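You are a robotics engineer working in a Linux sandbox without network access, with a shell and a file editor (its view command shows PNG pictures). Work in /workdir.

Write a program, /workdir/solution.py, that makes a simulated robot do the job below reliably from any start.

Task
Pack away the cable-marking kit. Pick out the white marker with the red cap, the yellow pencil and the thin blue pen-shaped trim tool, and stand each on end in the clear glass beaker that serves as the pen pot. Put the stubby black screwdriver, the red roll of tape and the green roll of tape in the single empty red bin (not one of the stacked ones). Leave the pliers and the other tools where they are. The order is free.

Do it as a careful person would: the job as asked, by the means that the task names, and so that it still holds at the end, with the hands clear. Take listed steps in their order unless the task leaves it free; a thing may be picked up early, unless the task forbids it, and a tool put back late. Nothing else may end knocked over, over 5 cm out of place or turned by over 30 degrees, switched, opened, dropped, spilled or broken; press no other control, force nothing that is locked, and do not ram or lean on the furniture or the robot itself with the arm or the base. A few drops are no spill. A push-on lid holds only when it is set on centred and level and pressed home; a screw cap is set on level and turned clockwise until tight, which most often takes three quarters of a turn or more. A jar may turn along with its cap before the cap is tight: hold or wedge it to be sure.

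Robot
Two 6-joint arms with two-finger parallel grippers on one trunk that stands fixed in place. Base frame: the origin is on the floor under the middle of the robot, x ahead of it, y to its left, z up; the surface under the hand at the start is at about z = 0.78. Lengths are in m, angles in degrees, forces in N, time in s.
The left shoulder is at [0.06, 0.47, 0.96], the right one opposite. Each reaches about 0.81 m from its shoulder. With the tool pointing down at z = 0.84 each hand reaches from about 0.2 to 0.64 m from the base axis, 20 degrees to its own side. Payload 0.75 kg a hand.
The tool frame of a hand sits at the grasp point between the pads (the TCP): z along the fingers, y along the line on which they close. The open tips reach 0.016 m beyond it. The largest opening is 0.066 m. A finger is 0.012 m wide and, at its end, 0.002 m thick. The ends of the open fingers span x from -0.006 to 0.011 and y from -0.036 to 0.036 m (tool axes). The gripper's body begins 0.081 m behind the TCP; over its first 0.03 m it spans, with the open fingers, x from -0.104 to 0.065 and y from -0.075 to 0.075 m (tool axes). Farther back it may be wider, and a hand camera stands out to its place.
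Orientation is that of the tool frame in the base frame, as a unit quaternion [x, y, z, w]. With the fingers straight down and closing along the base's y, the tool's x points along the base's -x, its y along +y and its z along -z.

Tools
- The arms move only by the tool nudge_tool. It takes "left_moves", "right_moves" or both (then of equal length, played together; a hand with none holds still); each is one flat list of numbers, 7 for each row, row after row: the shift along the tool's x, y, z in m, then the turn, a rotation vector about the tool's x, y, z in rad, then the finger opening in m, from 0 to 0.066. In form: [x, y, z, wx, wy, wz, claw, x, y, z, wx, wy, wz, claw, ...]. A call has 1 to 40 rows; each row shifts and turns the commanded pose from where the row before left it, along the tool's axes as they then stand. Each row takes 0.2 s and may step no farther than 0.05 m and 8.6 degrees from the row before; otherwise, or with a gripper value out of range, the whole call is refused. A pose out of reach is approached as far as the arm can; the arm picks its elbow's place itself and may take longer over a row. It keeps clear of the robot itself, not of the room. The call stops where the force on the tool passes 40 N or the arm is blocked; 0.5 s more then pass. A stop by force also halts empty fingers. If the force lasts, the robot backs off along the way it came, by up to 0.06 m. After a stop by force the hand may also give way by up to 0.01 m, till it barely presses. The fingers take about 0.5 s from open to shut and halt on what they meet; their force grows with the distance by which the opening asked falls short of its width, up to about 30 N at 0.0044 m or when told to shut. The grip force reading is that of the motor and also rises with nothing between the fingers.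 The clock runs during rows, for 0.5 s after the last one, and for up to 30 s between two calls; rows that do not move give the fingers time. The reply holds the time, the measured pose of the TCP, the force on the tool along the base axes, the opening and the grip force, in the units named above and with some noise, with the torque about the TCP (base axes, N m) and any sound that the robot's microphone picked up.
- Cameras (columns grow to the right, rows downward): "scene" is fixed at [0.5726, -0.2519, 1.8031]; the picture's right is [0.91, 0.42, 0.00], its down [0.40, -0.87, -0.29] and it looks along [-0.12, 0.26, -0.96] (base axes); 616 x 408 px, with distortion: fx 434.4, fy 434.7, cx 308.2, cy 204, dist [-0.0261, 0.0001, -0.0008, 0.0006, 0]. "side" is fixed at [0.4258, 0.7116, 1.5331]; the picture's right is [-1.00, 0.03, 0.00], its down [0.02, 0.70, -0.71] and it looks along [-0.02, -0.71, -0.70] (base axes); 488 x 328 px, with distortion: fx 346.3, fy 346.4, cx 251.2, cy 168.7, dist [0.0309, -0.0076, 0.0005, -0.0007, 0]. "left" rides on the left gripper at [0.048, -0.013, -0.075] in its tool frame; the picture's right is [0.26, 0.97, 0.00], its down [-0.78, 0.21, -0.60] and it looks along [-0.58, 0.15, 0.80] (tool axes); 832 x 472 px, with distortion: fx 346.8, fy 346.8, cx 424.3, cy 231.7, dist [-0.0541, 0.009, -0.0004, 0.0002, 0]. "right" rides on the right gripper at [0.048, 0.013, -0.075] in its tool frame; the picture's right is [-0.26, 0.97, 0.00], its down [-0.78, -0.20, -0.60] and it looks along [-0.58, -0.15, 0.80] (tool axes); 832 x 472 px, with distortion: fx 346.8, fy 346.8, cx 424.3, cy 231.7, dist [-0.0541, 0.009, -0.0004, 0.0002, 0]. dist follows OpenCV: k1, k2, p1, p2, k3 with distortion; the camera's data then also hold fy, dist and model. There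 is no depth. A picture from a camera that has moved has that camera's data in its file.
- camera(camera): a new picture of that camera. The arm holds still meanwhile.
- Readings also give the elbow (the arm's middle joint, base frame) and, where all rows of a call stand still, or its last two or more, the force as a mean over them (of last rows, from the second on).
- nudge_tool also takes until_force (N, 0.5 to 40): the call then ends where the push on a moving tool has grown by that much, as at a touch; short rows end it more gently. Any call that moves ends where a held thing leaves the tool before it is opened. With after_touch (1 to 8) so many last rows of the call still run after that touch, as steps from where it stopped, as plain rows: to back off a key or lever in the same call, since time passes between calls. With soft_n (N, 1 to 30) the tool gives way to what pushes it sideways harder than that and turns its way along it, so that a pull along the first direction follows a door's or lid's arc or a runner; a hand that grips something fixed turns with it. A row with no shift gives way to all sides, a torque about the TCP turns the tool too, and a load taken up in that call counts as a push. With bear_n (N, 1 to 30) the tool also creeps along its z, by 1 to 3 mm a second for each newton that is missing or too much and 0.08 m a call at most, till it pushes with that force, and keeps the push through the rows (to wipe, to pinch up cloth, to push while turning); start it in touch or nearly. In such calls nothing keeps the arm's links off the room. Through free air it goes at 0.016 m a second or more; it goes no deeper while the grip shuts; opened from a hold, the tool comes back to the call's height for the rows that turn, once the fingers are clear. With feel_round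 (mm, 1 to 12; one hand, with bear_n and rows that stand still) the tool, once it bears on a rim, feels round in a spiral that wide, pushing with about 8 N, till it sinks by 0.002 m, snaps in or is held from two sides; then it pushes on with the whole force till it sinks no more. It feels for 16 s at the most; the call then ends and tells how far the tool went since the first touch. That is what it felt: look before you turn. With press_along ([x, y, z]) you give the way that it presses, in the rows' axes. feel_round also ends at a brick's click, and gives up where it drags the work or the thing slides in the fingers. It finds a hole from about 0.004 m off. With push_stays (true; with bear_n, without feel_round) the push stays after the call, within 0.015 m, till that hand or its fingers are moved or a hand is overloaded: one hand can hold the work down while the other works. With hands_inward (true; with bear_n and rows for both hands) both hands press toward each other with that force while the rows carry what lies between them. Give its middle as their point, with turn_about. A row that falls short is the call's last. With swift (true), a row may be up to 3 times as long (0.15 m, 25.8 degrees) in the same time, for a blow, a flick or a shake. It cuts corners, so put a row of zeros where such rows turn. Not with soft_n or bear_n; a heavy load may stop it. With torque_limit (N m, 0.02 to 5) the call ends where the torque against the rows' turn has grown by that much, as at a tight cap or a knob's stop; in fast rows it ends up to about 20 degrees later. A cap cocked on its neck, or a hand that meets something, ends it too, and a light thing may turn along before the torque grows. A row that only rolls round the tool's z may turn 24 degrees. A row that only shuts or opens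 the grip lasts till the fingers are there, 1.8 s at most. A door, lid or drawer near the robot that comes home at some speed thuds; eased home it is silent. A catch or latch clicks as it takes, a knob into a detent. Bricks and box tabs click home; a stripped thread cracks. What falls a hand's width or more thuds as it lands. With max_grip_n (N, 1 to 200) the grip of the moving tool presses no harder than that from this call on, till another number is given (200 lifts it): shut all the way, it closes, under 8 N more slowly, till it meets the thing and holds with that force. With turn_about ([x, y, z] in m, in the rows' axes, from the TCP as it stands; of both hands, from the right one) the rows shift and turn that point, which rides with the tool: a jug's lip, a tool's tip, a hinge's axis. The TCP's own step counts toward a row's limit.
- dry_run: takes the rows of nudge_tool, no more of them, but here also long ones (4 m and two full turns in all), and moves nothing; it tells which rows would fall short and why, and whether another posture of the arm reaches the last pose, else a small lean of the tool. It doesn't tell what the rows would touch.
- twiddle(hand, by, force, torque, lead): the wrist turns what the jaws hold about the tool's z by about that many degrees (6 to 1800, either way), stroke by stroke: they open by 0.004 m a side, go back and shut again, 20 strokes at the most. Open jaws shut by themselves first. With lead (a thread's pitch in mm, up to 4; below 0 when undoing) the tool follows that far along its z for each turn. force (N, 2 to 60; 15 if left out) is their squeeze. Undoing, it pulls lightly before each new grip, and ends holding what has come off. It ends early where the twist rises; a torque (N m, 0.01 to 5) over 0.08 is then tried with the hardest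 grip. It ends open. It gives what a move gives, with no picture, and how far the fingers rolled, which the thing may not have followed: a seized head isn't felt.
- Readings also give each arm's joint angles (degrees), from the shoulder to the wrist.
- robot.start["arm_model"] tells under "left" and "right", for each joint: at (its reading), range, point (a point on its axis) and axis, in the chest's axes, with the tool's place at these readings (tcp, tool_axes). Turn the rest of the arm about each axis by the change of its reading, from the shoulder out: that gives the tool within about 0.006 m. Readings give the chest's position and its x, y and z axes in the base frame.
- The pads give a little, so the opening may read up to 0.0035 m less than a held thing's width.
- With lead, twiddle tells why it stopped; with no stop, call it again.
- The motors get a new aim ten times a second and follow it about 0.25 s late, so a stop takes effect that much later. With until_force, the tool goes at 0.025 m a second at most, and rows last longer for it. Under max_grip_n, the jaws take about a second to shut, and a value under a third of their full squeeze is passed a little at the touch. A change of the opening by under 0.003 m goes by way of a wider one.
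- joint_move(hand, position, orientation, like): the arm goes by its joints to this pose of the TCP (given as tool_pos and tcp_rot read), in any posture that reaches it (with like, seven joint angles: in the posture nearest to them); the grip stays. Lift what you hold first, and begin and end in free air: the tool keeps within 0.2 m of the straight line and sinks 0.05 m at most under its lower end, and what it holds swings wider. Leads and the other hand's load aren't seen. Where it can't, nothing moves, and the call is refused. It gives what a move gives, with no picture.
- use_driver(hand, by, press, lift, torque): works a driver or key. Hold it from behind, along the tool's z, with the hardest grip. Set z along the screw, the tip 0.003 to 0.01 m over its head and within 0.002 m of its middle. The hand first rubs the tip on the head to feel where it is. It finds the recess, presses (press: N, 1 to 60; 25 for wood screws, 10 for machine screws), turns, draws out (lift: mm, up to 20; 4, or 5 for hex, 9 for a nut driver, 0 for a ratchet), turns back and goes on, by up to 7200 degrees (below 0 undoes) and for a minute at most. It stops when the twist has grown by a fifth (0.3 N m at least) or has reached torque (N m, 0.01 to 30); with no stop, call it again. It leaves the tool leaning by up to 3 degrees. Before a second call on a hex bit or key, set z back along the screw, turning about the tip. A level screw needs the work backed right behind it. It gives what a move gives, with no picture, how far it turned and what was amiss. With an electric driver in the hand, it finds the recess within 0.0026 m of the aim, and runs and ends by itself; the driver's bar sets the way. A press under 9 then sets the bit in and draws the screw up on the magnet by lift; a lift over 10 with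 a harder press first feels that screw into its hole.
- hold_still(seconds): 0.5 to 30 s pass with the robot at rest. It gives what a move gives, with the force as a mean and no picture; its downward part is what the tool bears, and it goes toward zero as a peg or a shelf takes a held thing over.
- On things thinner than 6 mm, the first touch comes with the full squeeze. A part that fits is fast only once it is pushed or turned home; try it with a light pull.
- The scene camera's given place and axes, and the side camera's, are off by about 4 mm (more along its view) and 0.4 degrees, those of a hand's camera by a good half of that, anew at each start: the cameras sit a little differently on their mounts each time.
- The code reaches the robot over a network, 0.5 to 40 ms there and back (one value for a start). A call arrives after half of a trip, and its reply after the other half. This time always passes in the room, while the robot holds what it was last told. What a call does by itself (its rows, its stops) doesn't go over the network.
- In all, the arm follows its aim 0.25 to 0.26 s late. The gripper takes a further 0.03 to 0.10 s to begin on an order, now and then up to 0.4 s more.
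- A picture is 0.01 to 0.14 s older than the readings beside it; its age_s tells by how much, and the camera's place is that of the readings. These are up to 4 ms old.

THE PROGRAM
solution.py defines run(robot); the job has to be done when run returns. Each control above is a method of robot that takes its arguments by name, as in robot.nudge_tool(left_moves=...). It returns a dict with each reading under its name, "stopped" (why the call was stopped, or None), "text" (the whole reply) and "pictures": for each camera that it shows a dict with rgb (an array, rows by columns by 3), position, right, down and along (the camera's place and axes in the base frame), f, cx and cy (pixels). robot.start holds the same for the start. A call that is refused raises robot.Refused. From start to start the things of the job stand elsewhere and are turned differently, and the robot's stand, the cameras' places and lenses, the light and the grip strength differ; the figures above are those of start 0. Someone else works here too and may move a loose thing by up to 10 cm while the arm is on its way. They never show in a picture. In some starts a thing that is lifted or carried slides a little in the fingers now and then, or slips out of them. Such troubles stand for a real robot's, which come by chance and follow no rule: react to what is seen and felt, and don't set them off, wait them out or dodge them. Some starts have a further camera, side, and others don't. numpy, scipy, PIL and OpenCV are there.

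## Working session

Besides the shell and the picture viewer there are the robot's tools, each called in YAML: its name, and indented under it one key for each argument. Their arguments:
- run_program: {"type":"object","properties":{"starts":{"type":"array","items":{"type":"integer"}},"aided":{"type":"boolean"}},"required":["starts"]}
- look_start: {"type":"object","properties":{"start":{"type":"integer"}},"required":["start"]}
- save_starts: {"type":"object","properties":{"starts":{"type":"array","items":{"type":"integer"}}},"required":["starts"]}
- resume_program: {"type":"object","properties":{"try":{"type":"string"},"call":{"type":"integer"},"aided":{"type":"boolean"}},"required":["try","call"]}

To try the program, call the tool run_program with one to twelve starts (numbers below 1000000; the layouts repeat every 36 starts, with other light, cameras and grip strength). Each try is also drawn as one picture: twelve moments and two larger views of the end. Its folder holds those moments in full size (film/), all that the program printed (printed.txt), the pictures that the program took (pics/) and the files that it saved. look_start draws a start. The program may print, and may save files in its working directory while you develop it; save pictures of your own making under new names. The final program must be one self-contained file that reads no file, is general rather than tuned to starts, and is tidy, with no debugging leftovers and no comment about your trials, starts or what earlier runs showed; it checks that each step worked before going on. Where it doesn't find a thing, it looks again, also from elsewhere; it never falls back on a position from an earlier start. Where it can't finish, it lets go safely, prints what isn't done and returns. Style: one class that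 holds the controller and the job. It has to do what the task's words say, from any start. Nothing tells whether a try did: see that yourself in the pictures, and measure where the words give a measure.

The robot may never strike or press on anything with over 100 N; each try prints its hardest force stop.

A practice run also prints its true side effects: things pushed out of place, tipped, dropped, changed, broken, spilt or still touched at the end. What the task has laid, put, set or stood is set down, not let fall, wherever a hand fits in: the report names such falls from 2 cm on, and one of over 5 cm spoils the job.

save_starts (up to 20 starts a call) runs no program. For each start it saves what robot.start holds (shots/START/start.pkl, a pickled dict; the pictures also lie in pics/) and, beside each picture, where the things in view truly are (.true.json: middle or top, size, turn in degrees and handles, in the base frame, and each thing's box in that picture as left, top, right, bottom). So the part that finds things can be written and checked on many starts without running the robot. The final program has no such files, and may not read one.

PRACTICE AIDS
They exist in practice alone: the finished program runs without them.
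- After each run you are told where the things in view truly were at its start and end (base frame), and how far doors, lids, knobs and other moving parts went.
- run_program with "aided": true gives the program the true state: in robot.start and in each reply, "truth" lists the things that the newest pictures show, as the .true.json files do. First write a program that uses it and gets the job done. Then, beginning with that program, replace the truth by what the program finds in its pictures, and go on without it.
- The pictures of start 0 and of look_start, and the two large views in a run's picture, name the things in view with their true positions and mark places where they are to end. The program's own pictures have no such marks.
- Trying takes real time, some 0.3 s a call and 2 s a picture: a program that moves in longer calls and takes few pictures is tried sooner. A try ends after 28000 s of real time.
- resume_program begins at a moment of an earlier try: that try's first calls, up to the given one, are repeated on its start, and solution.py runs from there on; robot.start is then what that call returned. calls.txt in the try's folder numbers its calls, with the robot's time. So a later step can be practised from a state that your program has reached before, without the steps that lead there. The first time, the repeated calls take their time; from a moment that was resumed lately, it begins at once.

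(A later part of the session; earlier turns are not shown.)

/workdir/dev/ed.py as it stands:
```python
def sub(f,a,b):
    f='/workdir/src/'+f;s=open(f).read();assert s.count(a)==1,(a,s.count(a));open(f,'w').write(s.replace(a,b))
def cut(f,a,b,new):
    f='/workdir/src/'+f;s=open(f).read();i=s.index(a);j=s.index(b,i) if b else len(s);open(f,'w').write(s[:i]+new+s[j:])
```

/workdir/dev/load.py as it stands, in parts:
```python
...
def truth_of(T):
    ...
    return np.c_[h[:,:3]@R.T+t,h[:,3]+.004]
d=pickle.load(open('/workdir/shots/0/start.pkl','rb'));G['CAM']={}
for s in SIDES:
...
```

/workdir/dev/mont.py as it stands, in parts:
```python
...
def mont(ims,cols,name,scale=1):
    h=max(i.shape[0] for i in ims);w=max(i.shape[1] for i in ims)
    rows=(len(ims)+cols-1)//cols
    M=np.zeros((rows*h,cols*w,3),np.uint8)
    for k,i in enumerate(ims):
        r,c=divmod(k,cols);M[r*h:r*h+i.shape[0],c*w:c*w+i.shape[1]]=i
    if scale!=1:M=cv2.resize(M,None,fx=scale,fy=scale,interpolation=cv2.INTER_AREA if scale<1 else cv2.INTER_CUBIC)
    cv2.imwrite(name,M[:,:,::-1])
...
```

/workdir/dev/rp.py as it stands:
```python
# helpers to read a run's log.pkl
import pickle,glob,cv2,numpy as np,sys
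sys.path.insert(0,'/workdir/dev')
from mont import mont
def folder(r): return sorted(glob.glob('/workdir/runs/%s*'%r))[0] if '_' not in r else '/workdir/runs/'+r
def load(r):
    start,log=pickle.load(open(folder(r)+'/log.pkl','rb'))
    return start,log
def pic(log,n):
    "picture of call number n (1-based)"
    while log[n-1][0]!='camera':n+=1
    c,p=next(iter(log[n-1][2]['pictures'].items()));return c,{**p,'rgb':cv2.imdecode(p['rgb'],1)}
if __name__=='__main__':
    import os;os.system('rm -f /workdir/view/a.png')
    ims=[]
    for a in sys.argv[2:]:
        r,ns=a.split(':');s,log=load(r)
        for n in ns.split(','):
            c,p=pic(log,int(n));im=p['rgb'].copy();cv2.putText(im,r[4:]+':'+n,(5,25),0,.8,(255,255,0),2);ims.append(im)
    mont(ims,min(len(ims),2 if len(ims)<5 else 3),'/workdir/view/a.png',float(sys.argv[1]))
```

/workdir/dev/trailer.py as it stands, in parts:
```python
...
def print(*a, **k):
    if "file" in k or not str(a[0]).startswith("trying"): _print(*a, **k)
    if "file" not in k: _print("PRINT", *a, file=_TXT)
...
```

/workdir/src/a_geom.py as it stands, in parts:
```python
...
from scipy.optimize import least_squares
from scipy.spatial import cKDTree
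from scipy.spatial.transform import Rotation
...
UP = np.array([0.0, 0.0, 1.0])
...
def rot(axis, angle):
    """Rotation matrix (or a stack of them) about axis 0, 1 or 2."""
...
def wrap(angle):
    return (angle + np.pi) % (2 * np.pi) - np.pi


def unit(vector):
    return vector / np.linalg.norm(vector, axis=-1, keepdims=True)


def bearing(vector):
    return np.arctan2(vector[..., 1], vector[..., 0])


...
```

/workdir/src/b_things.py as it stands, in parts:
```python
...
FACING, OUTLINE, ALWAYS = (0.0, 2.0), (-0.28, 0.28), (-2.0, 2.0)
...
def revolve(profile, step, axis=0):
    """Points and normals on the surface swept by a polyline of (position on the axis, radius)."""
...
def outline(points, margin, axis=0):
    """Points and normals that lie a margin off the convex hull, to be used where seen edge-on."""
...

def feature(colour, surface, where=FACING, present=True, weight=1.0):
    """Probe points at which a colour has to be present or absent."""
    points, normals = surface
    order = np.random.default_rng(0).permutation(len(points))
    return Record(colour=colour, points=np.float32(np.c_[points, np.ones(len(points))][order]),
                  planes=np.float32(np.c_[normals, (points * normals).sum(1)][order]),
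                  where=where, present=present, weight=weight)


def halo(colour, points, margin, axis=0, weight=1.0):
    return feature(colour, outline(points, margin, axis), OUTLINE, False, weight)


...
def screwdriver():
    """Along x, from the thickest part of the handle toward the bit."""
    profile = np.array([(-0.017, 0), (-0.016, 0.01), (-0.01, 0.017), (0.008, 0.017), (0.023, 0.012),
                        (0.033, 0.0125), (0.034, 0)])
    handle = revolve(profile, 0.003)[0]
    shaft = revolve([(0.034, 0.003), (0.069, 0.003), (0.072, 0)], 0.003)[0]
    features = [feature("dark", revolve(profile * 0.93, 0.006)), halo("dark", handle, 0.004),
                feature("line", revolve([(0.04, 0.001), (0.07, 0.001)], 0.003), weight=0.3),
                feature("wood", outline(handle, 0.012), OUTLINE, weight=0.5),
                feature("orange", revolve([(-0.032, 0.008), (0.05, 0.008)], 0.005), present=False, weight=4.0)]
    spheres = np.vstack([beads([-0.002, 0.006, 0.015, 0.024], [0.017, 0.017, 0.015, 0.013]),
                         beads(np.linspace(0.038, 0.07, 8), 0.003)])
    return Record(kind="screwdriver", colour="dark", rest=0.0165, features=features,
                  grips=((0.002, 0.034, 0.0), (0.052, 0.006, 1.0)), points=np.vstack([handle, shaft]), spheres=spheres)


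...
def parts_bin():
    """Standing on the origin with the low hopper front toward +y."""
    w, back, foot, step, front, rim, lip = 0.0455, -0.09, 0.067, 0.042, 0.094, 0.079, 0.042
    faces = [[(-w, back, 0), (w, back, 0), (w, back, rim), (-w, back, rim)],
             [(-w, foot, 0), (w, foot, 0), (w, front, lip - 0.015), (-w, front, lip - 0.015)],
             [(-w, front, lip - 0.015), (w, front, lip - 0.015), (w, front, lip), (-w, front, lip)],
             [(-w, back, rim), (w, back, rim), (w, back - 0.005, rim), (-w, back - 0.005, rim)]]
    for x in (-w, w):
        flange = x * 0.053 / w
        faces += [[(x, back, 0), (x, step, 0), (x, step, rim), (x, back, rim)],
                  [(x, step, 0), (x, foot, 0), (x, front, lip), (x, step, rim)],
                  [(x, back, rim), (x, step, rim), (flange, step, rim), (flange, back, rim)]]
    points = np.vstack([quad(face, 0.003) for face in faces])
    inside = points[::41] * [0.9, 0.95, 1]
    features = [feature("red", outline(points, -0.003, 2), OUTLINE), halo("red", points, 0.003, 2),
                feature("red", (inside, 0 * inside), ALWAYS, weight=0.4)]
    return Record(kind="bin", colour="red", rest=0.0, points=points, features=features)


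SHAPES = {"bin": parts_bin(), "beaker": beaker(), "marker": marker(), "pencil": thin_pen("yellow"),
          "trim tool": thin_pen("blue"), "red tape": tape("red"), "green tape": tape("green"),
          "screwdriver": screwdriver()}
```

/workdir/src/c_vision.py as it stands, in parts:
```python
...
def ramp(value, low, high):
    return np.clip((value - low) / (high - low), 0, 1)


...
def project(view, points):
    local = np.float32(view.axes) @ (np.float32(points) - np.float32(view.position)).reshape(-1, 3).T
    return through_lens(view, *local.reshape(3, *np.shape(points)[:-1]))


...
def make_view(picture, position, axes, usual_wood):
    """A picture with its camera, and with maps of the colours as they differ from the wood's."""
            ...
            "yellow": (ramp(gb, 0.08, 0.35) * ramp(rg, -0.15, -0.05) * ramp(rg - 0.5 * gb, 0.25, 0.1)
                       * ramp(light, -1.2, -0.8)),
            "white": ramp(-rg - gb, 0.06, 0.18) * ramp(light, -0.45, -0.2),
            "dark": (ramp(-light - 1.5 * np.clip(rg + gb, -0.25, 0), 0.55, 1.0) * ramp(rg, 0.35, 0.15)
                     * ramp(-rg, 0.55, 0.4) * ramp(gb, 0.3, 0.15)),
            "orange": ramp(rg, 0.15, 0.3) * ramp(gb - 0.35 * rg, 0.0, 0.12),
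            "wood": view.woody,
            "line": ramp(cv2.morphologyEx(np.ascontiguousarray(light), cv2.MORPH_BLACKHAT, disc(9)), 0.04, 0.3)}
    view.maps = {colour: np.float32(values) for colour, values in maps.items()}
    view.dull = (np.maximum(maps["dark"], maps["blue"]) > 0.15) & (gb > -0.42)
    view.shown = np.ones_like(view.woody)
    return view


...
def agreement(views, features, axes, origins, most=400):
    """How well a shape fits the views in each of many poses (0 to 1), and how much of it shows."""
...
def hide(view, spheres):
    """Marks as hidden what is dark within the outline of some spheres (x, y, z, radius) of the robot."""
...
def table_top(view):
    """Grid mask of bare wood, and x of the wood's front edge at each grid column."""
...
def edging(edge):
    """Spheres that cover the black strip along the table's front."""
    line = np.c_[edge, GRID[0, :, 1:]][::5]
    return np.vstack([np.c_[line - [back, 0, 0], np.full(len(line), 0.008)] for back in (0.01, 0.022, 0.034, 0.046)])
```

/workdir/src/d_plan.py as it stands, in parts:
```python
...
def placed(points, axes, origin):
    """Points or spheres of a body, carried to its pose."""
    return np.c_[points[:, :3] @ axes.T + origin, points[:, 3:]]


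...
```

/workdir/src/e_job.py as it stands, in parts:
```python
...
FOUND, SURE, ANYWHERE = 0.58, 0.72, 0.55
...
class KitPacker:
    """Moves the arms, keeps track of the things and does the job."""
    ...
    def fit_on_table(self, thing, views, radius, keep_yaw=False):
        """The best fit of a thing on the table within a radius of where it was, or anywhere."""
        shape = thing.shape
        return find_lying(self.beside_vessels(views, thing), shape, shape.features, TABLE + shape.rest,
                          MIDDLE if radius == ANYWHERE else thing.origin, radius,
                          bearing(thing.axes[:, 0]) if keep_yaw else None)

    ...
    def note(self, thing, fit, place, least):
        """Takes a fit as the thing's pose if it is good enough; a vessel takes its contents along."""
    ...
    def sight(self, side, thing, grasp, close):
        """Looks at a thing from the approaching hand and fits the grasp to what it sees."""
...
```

```bash
cd /workdir/dev && cat > vw.py <<'EOF'
from load import *
import rp
np.set_printoptions(precision=1,suppress=True,linewidth=200)
class Run:
    def __init__(s,r):
        s.start,s.log=rp.load(r);s.V=pickle.load(open(rp.folder(r)+'/views.pkl','rb'));s.name=r
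    def cam(s,n): return rp.pic(s.log,n)[0]
    def view(s,n):
        c,p=rp.pic(s.log,n);pos,ax,tone,sh,things,arms=s.V[n]
        v=make_view(p,pos,ax,tone);v.shown=np.float32(cv2.imdecode(sh,0));v.rgb=p['rgb'];v.cam=c;v.n=n;return v
    def packer(s,n):
        class R: start=s.start
        K=KitPacker(R)
        for k,(pl,ax,o) in s.V[n][4].items():
            t=K.things[k];t.place,t.axes,t.origin=pl,ax.copy(),o.copy()
        return K
    def truth(s,n):
        out={}
        for i in range(n):
            r=s.log[i][2]
            if isinstance(r,dict) and r.get('truth'):
                for t in r['truth']:
                    k=t['name']
                    if k=='insulating tape':k+=str(t.get('id',''))
                    out[k]=t
        return out
def draw(v,items,scale=1):
    im=cv2.resize(v.rgb,None,fx=scale,fy=scale,interpolation=cv2.INTER_CUBIC)
    for pts,col in items:
        for u,w in zip(*project(v,pts)):
            if abs(u)<5000 and abs(w)<5000: cv2.circle(im,(int((u+.5)*scale),int((w+.5)*scale)),1,col,-1)
    return im
EOF
cat mont.py; cat > t1.py <<'EOF'
from vw import *
from mont import mont
R=Run('010_start13');ns=sorted(R.V)[:7];print(ns,[R.cam(n) for n in ns])
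vs=[R.view(n) for n in ns];K=R.packer(ns[0]);b=K.things['bin']
f=K.fit_on_table(b,vs[:1],ANYWHERE);print(f.score,f.params);K.note(b,f,'table',.5)
ims=[]
for v in vs:
    print(v.n,[np.round(agreement([v],b.shape.features,(rot(2,fl)@f.axes)[None],f.origin[None]),2).ravel().tolist() for fl in (0,np.pi)])
    ims.append(cv2.resize(draw(v,[(placed(b.shape.points[::23],b.axes,b.origin),(0,255,0))]),(832,472)))
mont(ims[1:],2,'/workdir/view/a.png',.8)
EOF
OMP_NUM_THREADS=1 python3 t1.py
```

```text
import pickle,sys,numpy as np,cv2
def mont(ims,cols,name,scale=1):
    h=max(i.shape[0] for i in ims);w=max(i.shape[1] for i in ims)
    rows=(len(ims)+cols-1)//cols
    M=np.zeros((rows*h,cols*w,3),np.uint8)
    for k,i in enumerate(ims):
        r,c=divmod(k,cols);M[r*h:r*h+i.shape[0],c*w:c*w+i.shape[1]]=i
    if scale!=1:M=cv2.resize(M,None,fx=scale,fy=scale,interpolation=cv2.INTER_AREA if scale<1 else cv2.INTER_CUBIC)
    cv2.imwrite(name,M[:,:,::-1])
if __name__=='__main__':
    cam=sys.argv[1];a,b=int(sys.argv[2]),int(sys.argv[3])
    ims=[]
    for s in range(a,b):
        d=pickle.load(open(f'shots/{s}/start.pkl','rb'))
        if cam not in d['pictures']: continue
        im=d['pictures'][cam]['rgb'].copy()
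        cv2.putText(im,str(s),(5,25),0,0.8,(255,255,0),2)
        ims.append(im)
    mont(ims,3,f'view/m_{cam}_{a}.png',float(sys.argv[4]) if len(sys.argv)>4 else 1)
[3, 5, 6, 8, 9, 11, 12] ['scene', 'left', 'right', 'left', 'right', 'left', 'right']
0.9259779501537936 [ 0.4 -0.2  0.1]
3 [[0.93, 1.0], [0.88, 1.0]]
5 [[0.66, 0.01], [0.31, 0.15]]
6 [[0.79, 0.82], [0.52, 0.93]]
8 [[0.53, 1.0], [0.76, 0.89]]
9 [[0.96, 0.41], [0.7, 0.19]]
11 [[0.33, 0.37], [0.69, 0.11]]
12 [[0.85, 0.69], [0.74, 0.21]]
```

View /workdir/view/a.png

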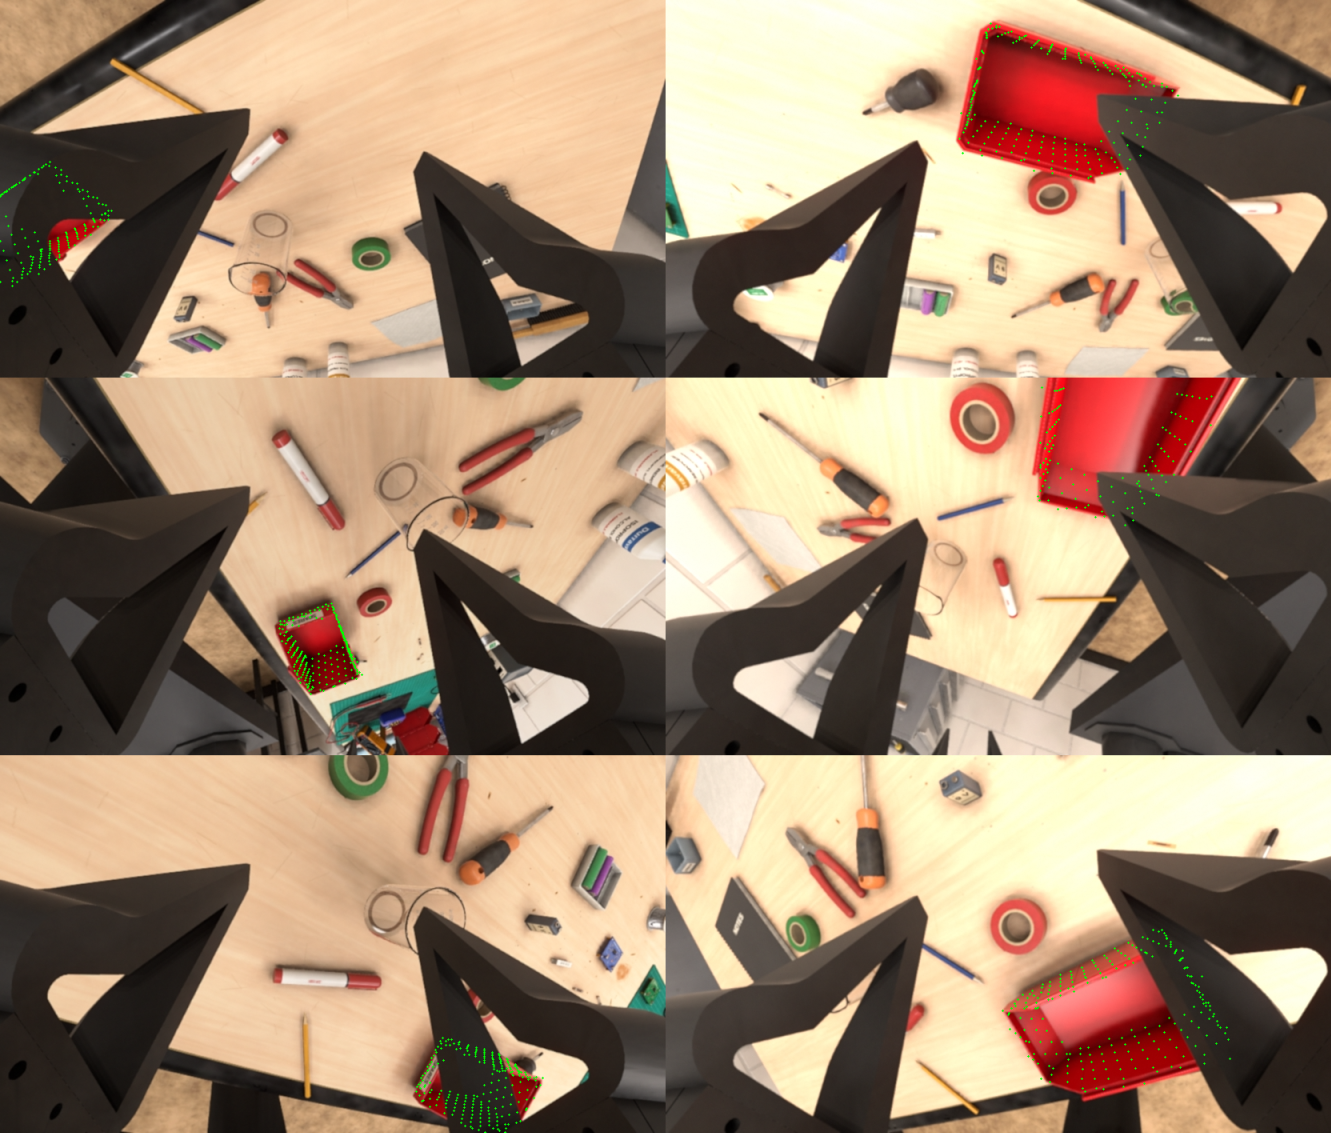

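```bash
cd /workdir/dev && python3 - <<'EOF'
from ed import *
sub('a_geom.py',"from scipy.spatial import cKDTree","from scipy.spatial import ConvexHull, cKDTree")
sub('b_things.py','''def feature(colour, surface''','''def edges(corners, margin):
    """Like an outline, for a body with flat faces: points and normals along the edges of its hull."""
    hull, points, normals = ConvexHull(corners), [], []
    for face, neighbours in enumerate(hull.neighbors):
        for other in neighbours[neighbours > face]:
            start, end = corners[np.intersect1d(*hull.simplices[[face, other]])]
            first, second = hull.equations[[face, other], :3]
            count = int(np.linalg.norm(end - start) * np.linalg.norm(second - first) / 0.003)
            shares = (np.arange(count)[:, None] + 0.5) / max(count, 1)
            points.append(start + shares * (end - start))
            normals.append(unit(first + (shares * count * 0.618) % 1 * (second - first)))
    return np.vstack(points) + margin * np.vstack(normals), np.vstack(normals)


def feature(colour, surface''')
sub('b_things.py','''    features = [feature("red", outline(points, -0.003, 2), OUTLINE), halo("red", points, 0.003, 2),
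''','''    corners = np.vstack(faces)
    features = [feature("red", edges(corners, -0.003), OUTLINE), feature("red", edges(corners, 0.003), OUTLINE, False),
''')
EOF
cat > t2.py <<'EOF'
from vw import *
print([len(f.points) for f in SHAPES['bin'].features])
for s in range(10,22):
    R=Run('010_start%d'%s);ns=sorted(R.V)[:7]
    vs=[R.view(n) for n in ns];K=R.packer(ns[0]);b=K.things['bin']
    T=truth_of(R.start['truth']+sum([R.log[n-1][2].get('truth',[]) for n in ns],[]))['bin']
    o='%d'%s
    for views in (vs[:1],vs):
        for fl in (0,np.pi):
            b.origin=T[0];b.axes=rot(2,T[1]+fl)
            f=K.fit_on_table(b,views,.012,True);o+=' | %.3f %s %.0f'%(f.score,(f.origin-T[0])[:2]*1e3,np.degrees(wrap(f.params[2]-T[1]-fl)))
    print(o,flush=True)
EOF
OMP_NUM_THREADS=1 python3 t2.py
```

```text
[647, 647, 127]
10 | 0.873 [3.5 0.5] -0 | 0.718 [ 4. -1.] 0 | 0.815 [4. 0.] -0 | 0.746 [ 3.5 -5.5] 1
11 | 0.783 [-2.   3.5] 2 | 0.753 [2.5 3.7] -6 | 0.855 [-3.  4.] 3 | 0.699 [-0.   3.6] -5
12 | 0.864 [-10.5  -3. ] 1 | 0.798 [-5.5 -2. ] 0 | 0.885 [-10.   -3.5] 1 | 0.737 [-5. -2.] -0
13 | 0.881 [-9.  -6.5] -1 | 0.774 [ -7.6 -14.5] 0 | 0.862 [-9.5 -6. ] 0 | 0.754 [-9.  -7.5] 0
14 | 0.767 [  4. -13.] -1 | 0.758 [ 2.  -9.5] -1 | 0.793 [  2.  -12.5] 0 | 0.734 [  1.9 -10.5] -2
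15 | 0.867 [5. 2.] 0 | 0.792 [7.5 3. ] -2 | 0.887 [ 5. -1.] -1 | 0.704 [ 5.5 -2. ] 2
16 | 0.779 [-11.5 -13. ] 1 | 0.761 [-12.1 -11.2] 0 | 0.855 [-13.5 -13.5] 1 | 0.686 [-11.3 -12.9] -1
17 | 0.879 [ 1.5 -0.5] 1 | 0.762 [4. 0.] -1 | 0.893 [ 1.  -2.5] -1 | 0.681 [ 2.  -2.5] 0
18 | 0.796 [9.5 0. ] -0 | 0.773 [9.5 3.5] 2 | 0.841 [9.  1.5] 1 | 0.745 [9.9 3.2] 2
19 | 0.834 [-7.5  1.5] 2 | 0.757 [-6.5  1.5] 1 | 0.847 [-9.  1.] 2 | 0.707 [ 2.4 19.5] 4
20 | 0.866 [ 2.5 -6.5] 0 | 0.812 [ 2.5 -9. ] 1 | 0.816 [ 3.5 -4. ] 1 | 0.695 [ 2.  -8.5] 2
21 | 0.873 [-4.  3.] -1 | 0.722 [-3.5  4. ] -0 | 0.853 [-6.5  3. ] 0 | 0.740 [ -7.2 -14.5] -0
```

```bash
cd /workdir/dev && python3 - <<'EOF'
from ed import *
cut('b_things.py','''            count = int(np.linalg.norm(end - start) * np''','''    return np.vstack(points) + margin''','''            bend = np.linalg.norm(second - first)
            if bend > 0.3:
                shares = np.linspace(0.05, 0.95, int(np.linalg.norm(end - start) * bend / 0.004) + 1)[:, None]
                fan = (0.618 * np.arange(len(shares))[:, None] % 1 - 0.5) * (1 - 0.3 / bend)
                points.append(start + shares * (end - start))
                normals.append(unit((first + second) / 2 + fan * (second - first)))
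''')
EOF
OMP_NUM_THREADS=1 python3 t2.py
cat > t1.py <<'EOF'
from vw import *
from mont import mont
ims=[]
for s,ks in ((14,(0,2,6)),(10,(0,2,6)),(20,(0,2,6))):
    R=Run('010_start%d'%s);ns=sorted(R.V)[:7]
    vs=[R.view(n) for n in ns];K=R.packer(ns[0]);b=K.things['bin']
    T=truth_of(R.start['truth']+sum([R.log[n-1][2].get('truth',[]) for n in ns],[]))['bin']
    b.origin=T[0];b.axes=rot(2,T[1]);K.note(b,K.fit_on_table(b,vs,.012,True),'table',0)
    for k in ks:
        v=vs[k];it=[];eye=(v.position-b.origin)@b.axes
        for f,col in zip(b.shape.features[:2],((0,255,0),(0,0,255))):
            fa=(f.planes[:,:3]@eye-f.planes[:,3])/np.linalg.norm(eye);it.append((placed(f.points[abs(fa)<.22,:3],b.axes,b.origin),col))
        sc=4 if k==0 else 1.5
        im=draw(v,it,sc);u,w=[int(x[0]*sc) for x in project(v,(b.origin+.04*UP)[None])]
        im=cv2.copyMakeBorder(im,600,600,600,600,0);ims.append(im[w+600-230:w+830,u+600-270:u+870])
mont(ims,3,'/workdir/view/a.png',.9)
EOF
OMP_NUM_THREADS=1 python3 t1.py
```

```text
[494, 494, 127]
10 | 0.897 [3. 0.] 0 | 0.706 [ 4.5 -0. ] 0 | 0.840 [4.  0.5] 0 | 0.759 [ 3.5 -5.5] 1
11 | 0.835 [-2.5  3. ] 2 | 0.791 [2. 2.] -6 | 0.868 [-2.5  3. ] 3 | 0.698 [-0.5  3. ] -5
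12 | 0.894 [-10.5  -2.5] 1 | 0.789 [-7.6 -0.2] 2 | 0.911 [-10.  -3.] 1 | 0.733 [-6. -2.] 0
13 | 0.896 [-10.   -6.5] -0 | 0.763 [-9.5 -7.5] 0 | 0.889 [-10.  -6.] 0 | 0.756 [-8.5 -7.5] 1
14 | 0.803 [  2.5 -13. ] 1 | 0.797 [  2. -10.] -1 | 0.831 [  1.5 -12.5] 0 | 0.727 [  2. -20.] -2
15 | 0.889 [4.5 2. ] -0 | 0.796 [7. 3.] -1 | 0.890 [ 5.  -1.5] -1 | 0.700 [ 6. -2.] 2
16 | 0.797 [-13.5 -12.5] 2 | 0.767 [-12.5 -13. ] 1 | 0.881 [-13.5 -12.5] 1 | 0.620 [-15.5  -4.5] 18
17 | 0.892 [ 2. -1.] 1 | 0.779 [ 4. -1.] 0 | 0.894 [ 0.5 -3. ] -1 | 0.688 [ 2.5 -3. ] 0
18 | 0.818 [10.   0.5] -0 | 0.805 [10.   3.5] 3 | 0.876 [9.  1.5] 1 | 0.757 [10.  3.] 2
19 | 0.850 [-7.6  2. ] 2 | 0.786 [-8.   1.5] 2 | 0.877 [-9.5  0.5] 1 | 0.717 [ 2.5 21. ] 4
20 | 0.881 [ 3. -6.] 1 | 0.819 [ 2. -9.] 1 | 0.835 [ 3.5 -3. ] 1 | 0.703 [ 2.  -8.5] 2
21 | 0.905 [-5.5  3. ] -0 | 0.733 [-3.   4.5] -0 | 0.884 [-7.  3.] 0 | 0.725 [-7.   2.5] -2
```

View /workdir/view/a.png

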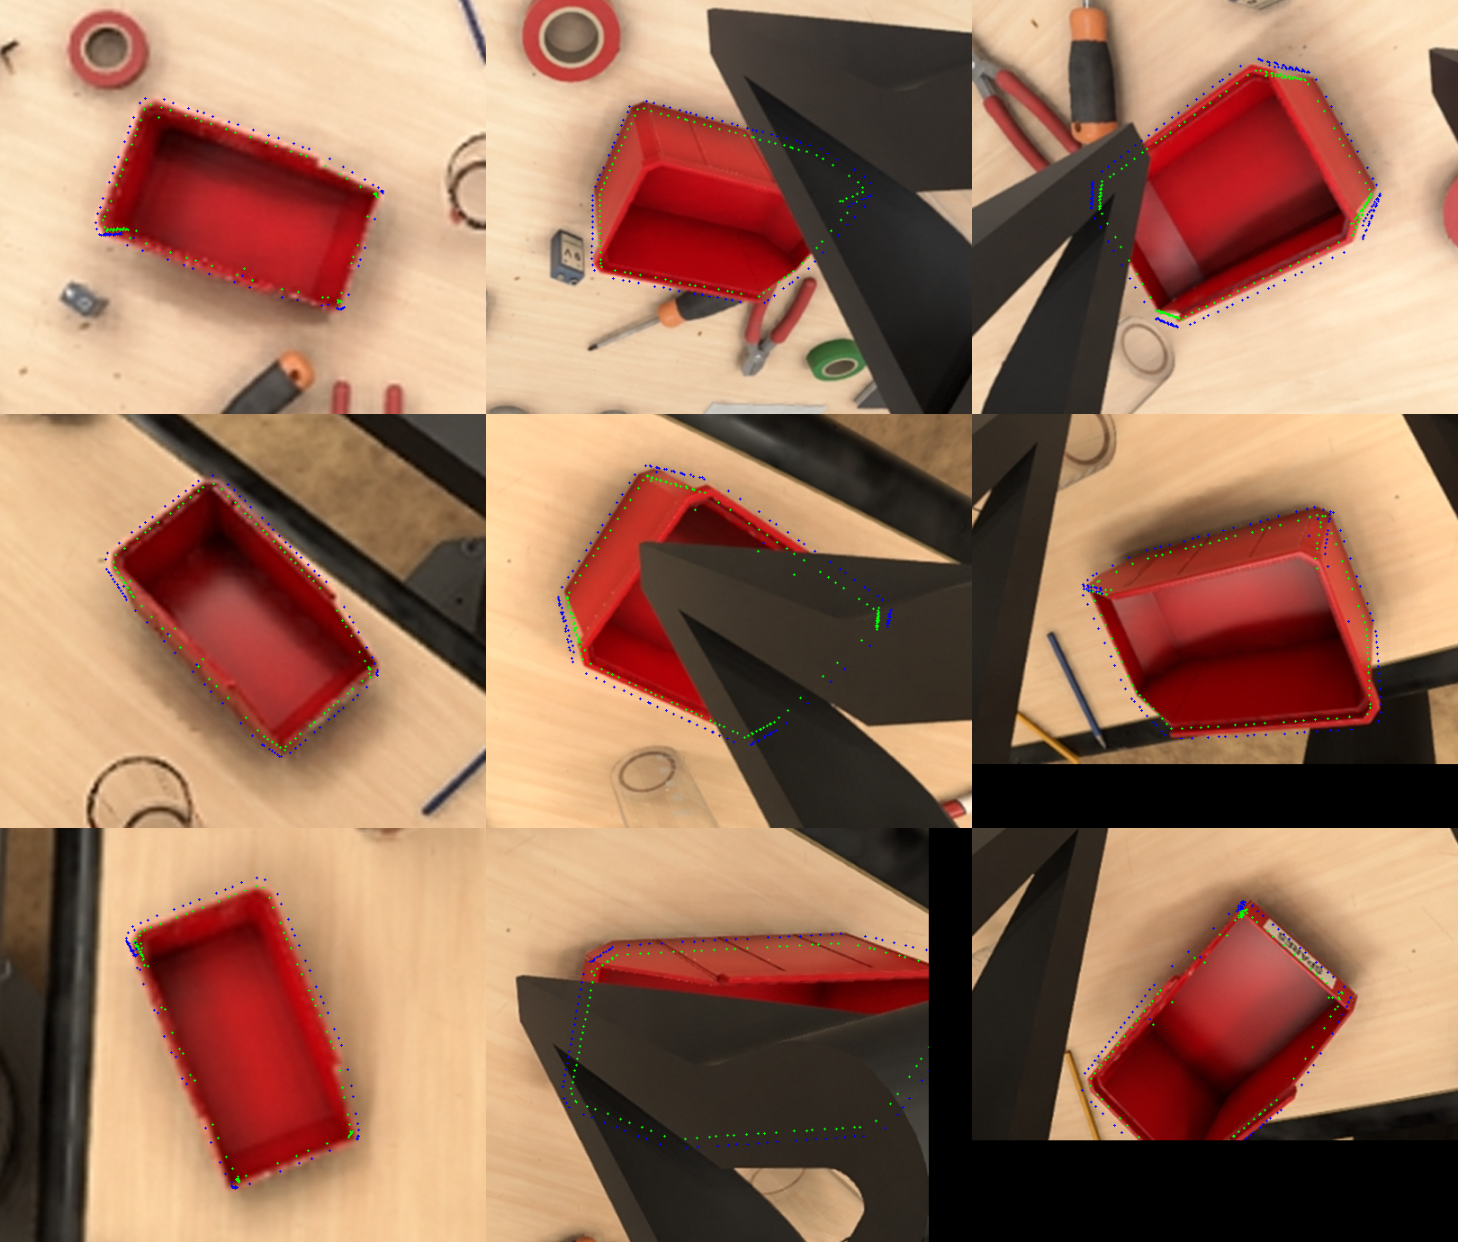

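```bash
cd /workdir && grep -n "screwdriver" runs/010_start18/log.txt | head -70 | cut -c1-170
```

```text
15:   table screwdriver 1 0.55 0.89 sh 1.00 [ 419.5 -341.7  796.5] yaw -49 err [9 5 0] tilt 0 0.8s
24:   table screwdriver 1 0.012 False 0.89 sh 0.98 [ 419.5 -342.   796.5] yaw -49 err [9 4 0] tilt 0 0.2s
47:   table screwdriver 1 0.012 False 0.89 sh 1.00 [ 419.5 -342.   796.5] yaw -49 err [9 4 0] tilt 0 0.1s
79:   table screwdriver 1 0.012 False 0.90 sh 1.00 [ 419.5 -342.   796.5] yaw -49 err [9 4 0] tilt 0 0.2s
114:   table screwdriver 1 0.012 False 0.89 sh 1.00 [ 420.5 -340.8  796.5] yaw -51 err [10  5  0] tilt 0 0.1s
148:   table screwdriver 1 0.012 False 0.93 sh 0.73 [ 420.  -342.7  796.5] yaw -49 err [10  4  0] tilt 0 0.1s
149:  plan screwdriver bin right 1.1+1.4 w6 p0 c0 [ 0.005  0.009 -0.815  0.159 -0.09   0.003] 6.1s
150:PICK t=240 n=83 screwdriver right > bin
153:   table screwdriver 1 0.012 False 0.85 sh 0.58 [ 430.3 -355.5  796.5] yaw 130 err [-13  30   0] tilt 0 0.1s
154:PRINT trying again: the screwdriver is not where it was
162:   table screwdriver 1 0.012 False 0.93 sh 0.73 [ 420.  -342.7  796.5] yaw -49 err [10  4  0] tilt 0 0.1s
163:  plan screwdriver bin right 1.3+1.3 w6 p-8 c0 [-3.000e-03 -4.500e-02  5.029e+00 -1.180e-01 -1.510e-01  2.000e-03] 4.0s
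164:PICK t=264 n=92 screwdriver right > bin
167:   table screwdriver 1 0.012 False 0.82 sh 1.00 [ 429.5 -357.7  796.5] yaw 110 err [-6 33  0] tilt 0 0.1s
168:PRINT trying again: the screwdriver is not where it was
176:   table screwdriver 1 0.012 False 0.93 sh 0.73 [ 420.  -342.7  796.5] yaw -49 err [10  4  0] tilt 0 0.2s
177:  plan screwdriver bin right 2.1+1.3 w6 p8 c0 [ 0.004  0.01  -0.799  0.273 -0.118  0.002] 5.5s
178:PICK t=286 n=101 screwdriver right > bin
181:   table screwdriver 1 0.012 False 0.85 sh 0.82 [ 433.  -358.   796.5] yaw 128 err [-10  29   0] tilt 0 0.2s
182:PRINT trying again: the screwdriver is not where it was
190:   table screwdriver 1 0.012 False 0.93 sh 0.72 [ 420.  -342.7  796.5] yaw -49 err [10  4  0] tilt 0 0.2s
224:   table screwdriver 1 0.012 False 0.93 sh 0.73 [ 420.  -342.7  796.5] yaw -49 err [10  4  0] tilt 0 0.1s
242:   table screwdriver 1 0.012 False 0.93 sh 0.73 [ 420.  -342.7  796.5] yaw -49 err [10  4  0] tilt 0 0.1s
278:   table screwdriver 1 0.012 False 0.93 sh 0.73 [ 420.  -342.7  796.5] yaw -49 err [10  4  0] tilt 0 0.1s
314:   table screwdriver 1 0.012 False 0.93 sh 0.74 [ 420.  -342.7  796.5] yaw -49 err [10  4  0] tilt 0 0.1s
315:  plan screwdriver bin right 2.3+1.3 w6 p-8 c0 [-4.000e-03 -4.600e-02  4.977e+00 -1.680e-01 -1.270e-01  2.000e-03] 2.0s
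316:PICK t=502 n=187 screwdriver right > bin
319:   table screwdriver 1 0.012 False 0.81 sh 1.00 [ 430.7 -358.   796.5] yaw 109 err [-5 33  0] tilt 0 0.1s
320:PRINT trying again: the screwdriver is not where it was
326:   table screwdriver 1 0.012 False 0.93 sh 0.73 [ 420.  -342.7  796.5] yaw -49 err [10  4  0] tilt 0 0.1s
327:  plan screwdriver bin right 3.1+1.4 w6 p0 c0 [ 0.005  0.009 -0.819  0.159 -0.09   0.003] 5.0s
328:  plan screwdriver table right 3.1+0.1 w6 p0 c0 [ 0.466 -0.469  0.     0.   ] 0.8s
329:PICK t=521 n=196 screwdriver right > bin
332:   table screwdriver 1 0.012 False 0.84 sh 0.58 [ 430.5 -355.8  796.5] yaw 129 err [-13  30   0] tilt 0 0.1s
333:PRINT trying again: the screwdriver is not where it was
339:   table screwdriver 1 0.012 False 0.93 sh 0.73 [ 420.  -342.7  796.5] yaw -49 err [10  4  0] tilt 0 0.1s
340:  plan screwdriver bin right 3.3+1.3 w6 p-8 c0 [-3.000e-03 -4.500e-02  5.026e+00 -1.180e-01 -1.510e-01  2.000e-03] 3.8s
341:  plan screwdriver table right 3.2+0.1 w6 p0 c0 [ 0.433 -0.469  3.142  0.   ] 0.8s
342:PICK t=542 n=205 screwdriver right > bin
345:   table screwdriver 1 0.012 False 0.81 sh 1.00 [ 431.  -358.5  796.5] yaw 109 err [-4 32  0] tilt 0 0.1s
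346:PRINT trying again: the screwdriver is not where it was
352:   table screwdriver 1 0.012 False 0.93 sh 0.73 [ 420.  -342.7  796.5] yaw -49 err [10  4  0] tilt 0 0.1s
353:  plan screwdriver bin right 4.1+1.4 w6 p0 c0 [ 0.005  0.009 -0.818  0.159 -0.09   0.003] 5.8s
354:  plan screwdriver table right 3.6+0.1 w34 p32 c-14 [ 0.466 -0.469  0.     0.   ] 0.8s
355:PICK t=563 n=214 screwdriver right > bin
358:   table screwdriver 1 0.012 False 0.84 sh 0.58 [ 430.2 -355.5  796.5] yaw 130 err [-13  30   0] tilt 0 0.1s
359:PRINT trying again: the screwdriver is not where it was
365:   table screwdriver 1 0.012 False 0.93 sh 0.73 [ 420.  -342.7  796.5] yaw -49 err [10  4  0] tilt 0 0.1s
366:  plan screwdriver bin right 4.3+1.3 w6 p-8 c0 [-3.000e-03 -4.500e-02  5.027e+00 -1.180e-01 -1.510e-01  2.000e-03] 5.3s
367:  plan screwdriver table right 3.6+0.1 w34 p32 c-14 [ 0.466 -0.469  0.     0.   ] 0.7s
368:PICK t=585 n=223 screwdriver right > bin
371:   table screwdriver 1 0.012 False 0.82 sh 1.00 [ 429.7 -357.5  796.5] yaw 110 err [-6 33  0] tilt 0 0.1s
372:PRINT trying again: the screwdriver is not where it was
378:   table screwdriver 1 0.012 False 0.93 sh 0.73 [ 420.  -342.7  796.5] yaw -49 err [10  4  0] tilt 0 0.1s
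379:PRINT not done: the screwdriver is not in the bin
```

```bash
cd /workdir/dev && cat > sights.py <<'EOF'
# list the hand pictures taken in sight(): (run, call, thing, close)
import re,glob
def sights(pat='010_*'):
    out=[]
    for f in sorted(glob.glob('/workdir/runs/%s/log.txt'%pat)):
        r=f.split('/')[-2];cur=None
        for l in open(f):
            if l.startswith('PICK'):cur=re.match(r'PICK t=\d+ n=\d+ (.*) (left|right) >',l).group(1);k=0
            elif not l.startswith(' '):cur=None
            elif cur and l.startswith('   grain'):n=int(l.split()[1])
            elif cur and l.startswith('   table'):out.append((r,n,cur,k>0));k+=1
    return out
EOF
cat > t1.py <<'EOF'
from vw import *
from mont import mont
from sights import sights
S=[s for s in sights() if s[2]=='screwdriver'];print(len(S))
ims=[];last=None
for r,n,name,close in S:
    if r not in('010_start18','010_start13','010_start10'):continue
    if last!=r:R=Run(r);last=r
    v=R.view(n);K=R.packer(n);t=K.things[name]
    f=K.fit_on_table(t,[v],.012,close);print(r,n,close,'%.2f'%f.score,np.degrees(wrap(f.params[2]-bearing(t.axes[:,0]))))
    im=draw(v,[(placed(t.shape.points[::9],t.axes,t.origin),(0,255,0))]);im2=np.uint8(np.dstack([v.maps['dark'],v.shown*.5,v.maps['line']])*255)
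    ims+= [im,im2]
mont(ims[:12],4,'/workdir/view/a.png',.55)
EOF
OMP_NUM_THREADS=1 python3 t1.py
```

```text
42
010_start10 72 False 0.86 168.54084409738357
010_start10 81 False 0.82 -167.16574538906954
010_start10 90 False 0.81 -179.94647717042128
010_start10 163 False 0.88 -2.0701939623397156
010_start10 165 True 0.86 2.864788975654106
010_start13 88 False 0.78 -138.62112834175173
010_start13 97 False 0.70 2.9183118052328703
010_start13 99 True 0.54 -26.363604475886387
010_start13 108 False 0.70 165.03825564721697
010_start13 196 False 0.81 127.16197243913531
010_start13 205 False 0.70 2.8112661460753414
010_start13 207 True 0.57 -7.108449609556475
010_start13 216 False 0.71 1.4323944878269768
010_start13 218 True 0.71 -16.390365890675756
010_start18 85 False 0.85 179.3124506458431
010_start18 94 False 0.82 159.31245064584311
010_start18 103 False 0.85 177.13521102434595
010_start18 189 False 0.81 158.56760551217303
010_start18 198 False 0.84 178.62490129168611
010_start18 207 False 0.81 157.93357898759479
010_start18 216 False 0.84 179.3124506458431
010_start18 225 False 0.82 159.31245064584311
```

View /workdir/view/a.png

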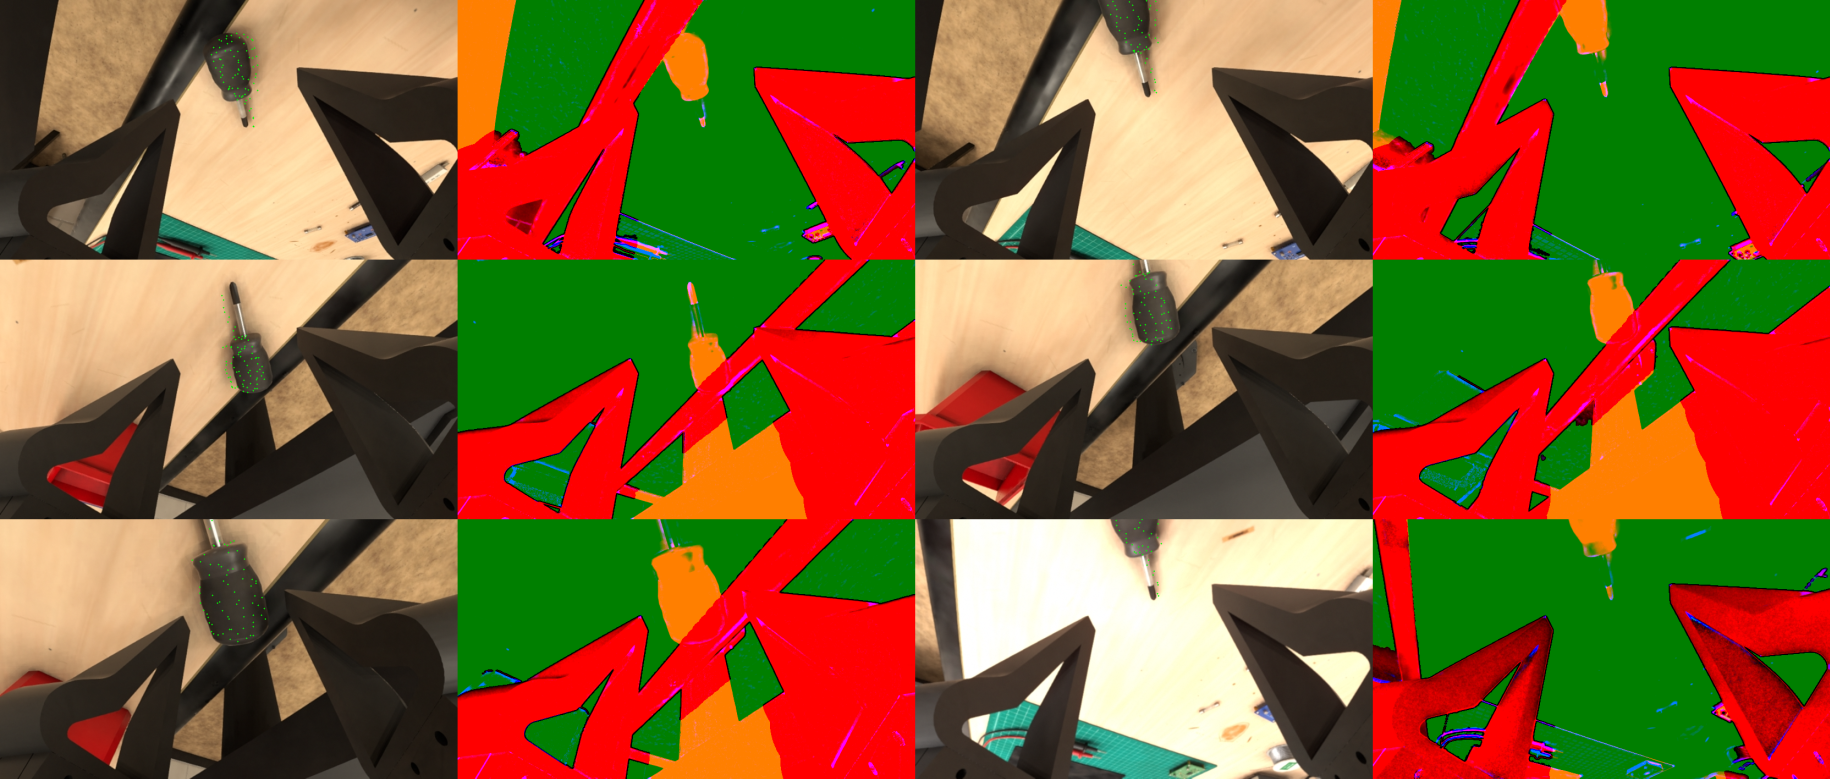

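```bash
cd /workdir/dev && cat > t3.py <<'EOF'
from vw import *
from sights import sights
import os
S=[s for s in sights() if s[2]=='screwdriver']
if not os.path.exists('/tmp/sd.pkl'):
    D=[];last=None
    for r,n,name,close in S:
        if last!=r:
            R=Run(r);last=r;n0=sorted(R.V)[0];T0=truth_of(sum([R.log[k-1][2].get('truth',[]) for k in sorted(R.V)[:7]],[]))[name]
            D.append((r,n0,'scene',rp.pic(R.log,n0)[1],R.V[n0],R.V[sorted(R.V)[7]][4],T0))
        T=[t for k in range(n) if isinstance(R.log[k][2],dict) for t in R.log[k][2].get('truth',[])]
        D.append((r,n,close,rp.pic(R.log,n)[1],R.V[n],R.V[n][4],truth_of(T)[name]))
    pickle.dump(D,open('/tmp/sd.pkl','wb'))
D=pickle.load(open('/tmp/sd.pkl','rb'))
class RR: start=pickle.load(open('/workdir/shots/0/start.pkl','rb'))
K=KitPacker(RR);out=''
for r,n,close,p,V,things,T in D:
    v=make_view(p,*V[:3]);v.shown=np.float32(cv2.imdecode(V[3],0))
    for k,(pl,ax,o) in things.items():
        t=K.things[k];t.place,t.axes,t.origin=pl,ax.copy(),o.copy()
    t=K.things['screwdriver']
    if close=='scene':
        hide(v,edging(table_top(v)[1]))
        f=K.fit_on_table(t,[v],ANYWHERE);off=f.origin-T[0];out+='\n'+r[4:];A=f.axes
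    else:
        t.origin=T[0]+off;t.axes=A;f=K.fit_on_table(t,[v],.012,len(sys.argv)>1)
    e=(f.origin-T[0]-off)@f.axes*1e3
    out+=' |%s %.2f %.0f,%.0f %.0f°'%(str(close)[0],f.score,e[0],e[1],np.degrees(wrap(f.params[2]-T[1])))
print(out)
EOF
OMP_NUM_THREADS=1 python3 t3.py keep
python3 - <<'EOF'
from ed import *
sub('b_things.py','''                feature("line", revolve([(0.04, 0.001), (0.07, 0.001)], 0.003), weight=0.3),
''','''                feature("steel", revolve([(0.038, 0.002), (0.07, 0.002)], 0.003), weight=0.6),
                feature("steel", outline(shaft[shaft[:, 0] > 0.045] * [1, 1, 1], 0.005), OUTLINE, False, 0.3),
''')
sub('c_vision.py','''    view.maps = {colour''','''    maps["steel"] = np.maximum.reduce([maps["line"], maps["dark"], maps["white"], ramp(-light, 0.3, 0.6)])
    view.maps = {colour''')
EOF
OMP_NUM_THREADS=1 python3 t3.py keep
```

```text
Traceback (most recent call last):
  File "/workdir/dev/t3.py", line 12, in <module>
    D.append((r,n,close,rp.pic(R.log,n)[1],R.V[n],R.V[n][4],truth_of(T)[name]))
                                                            ~~~~~~~~^^^
  File "/workdir/dev/load.py", line 9, in truth_of
    c=np.array(t['centre']);y=np.radians(t['yaw'])
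                                         ~^^^^^^^
KeyError: 'yaw'
Traceback (most recent call last):
  File "/workdir/dev/t3.py", line 12, in <module>
    D.append((r,n,close,rp.pic(R.log,n)[1],R.V[n],R.V[n][4],truth_of(T)[name]))
                                                            ~~~~~~~~^^^
  File "/workdir/dev/load.py", line 9, in truth_of
    c=np.array(t['centre']);y=np.radians(t['yaw'])
                                         ~^^^^^^^
KeyError: 'yaw'
```

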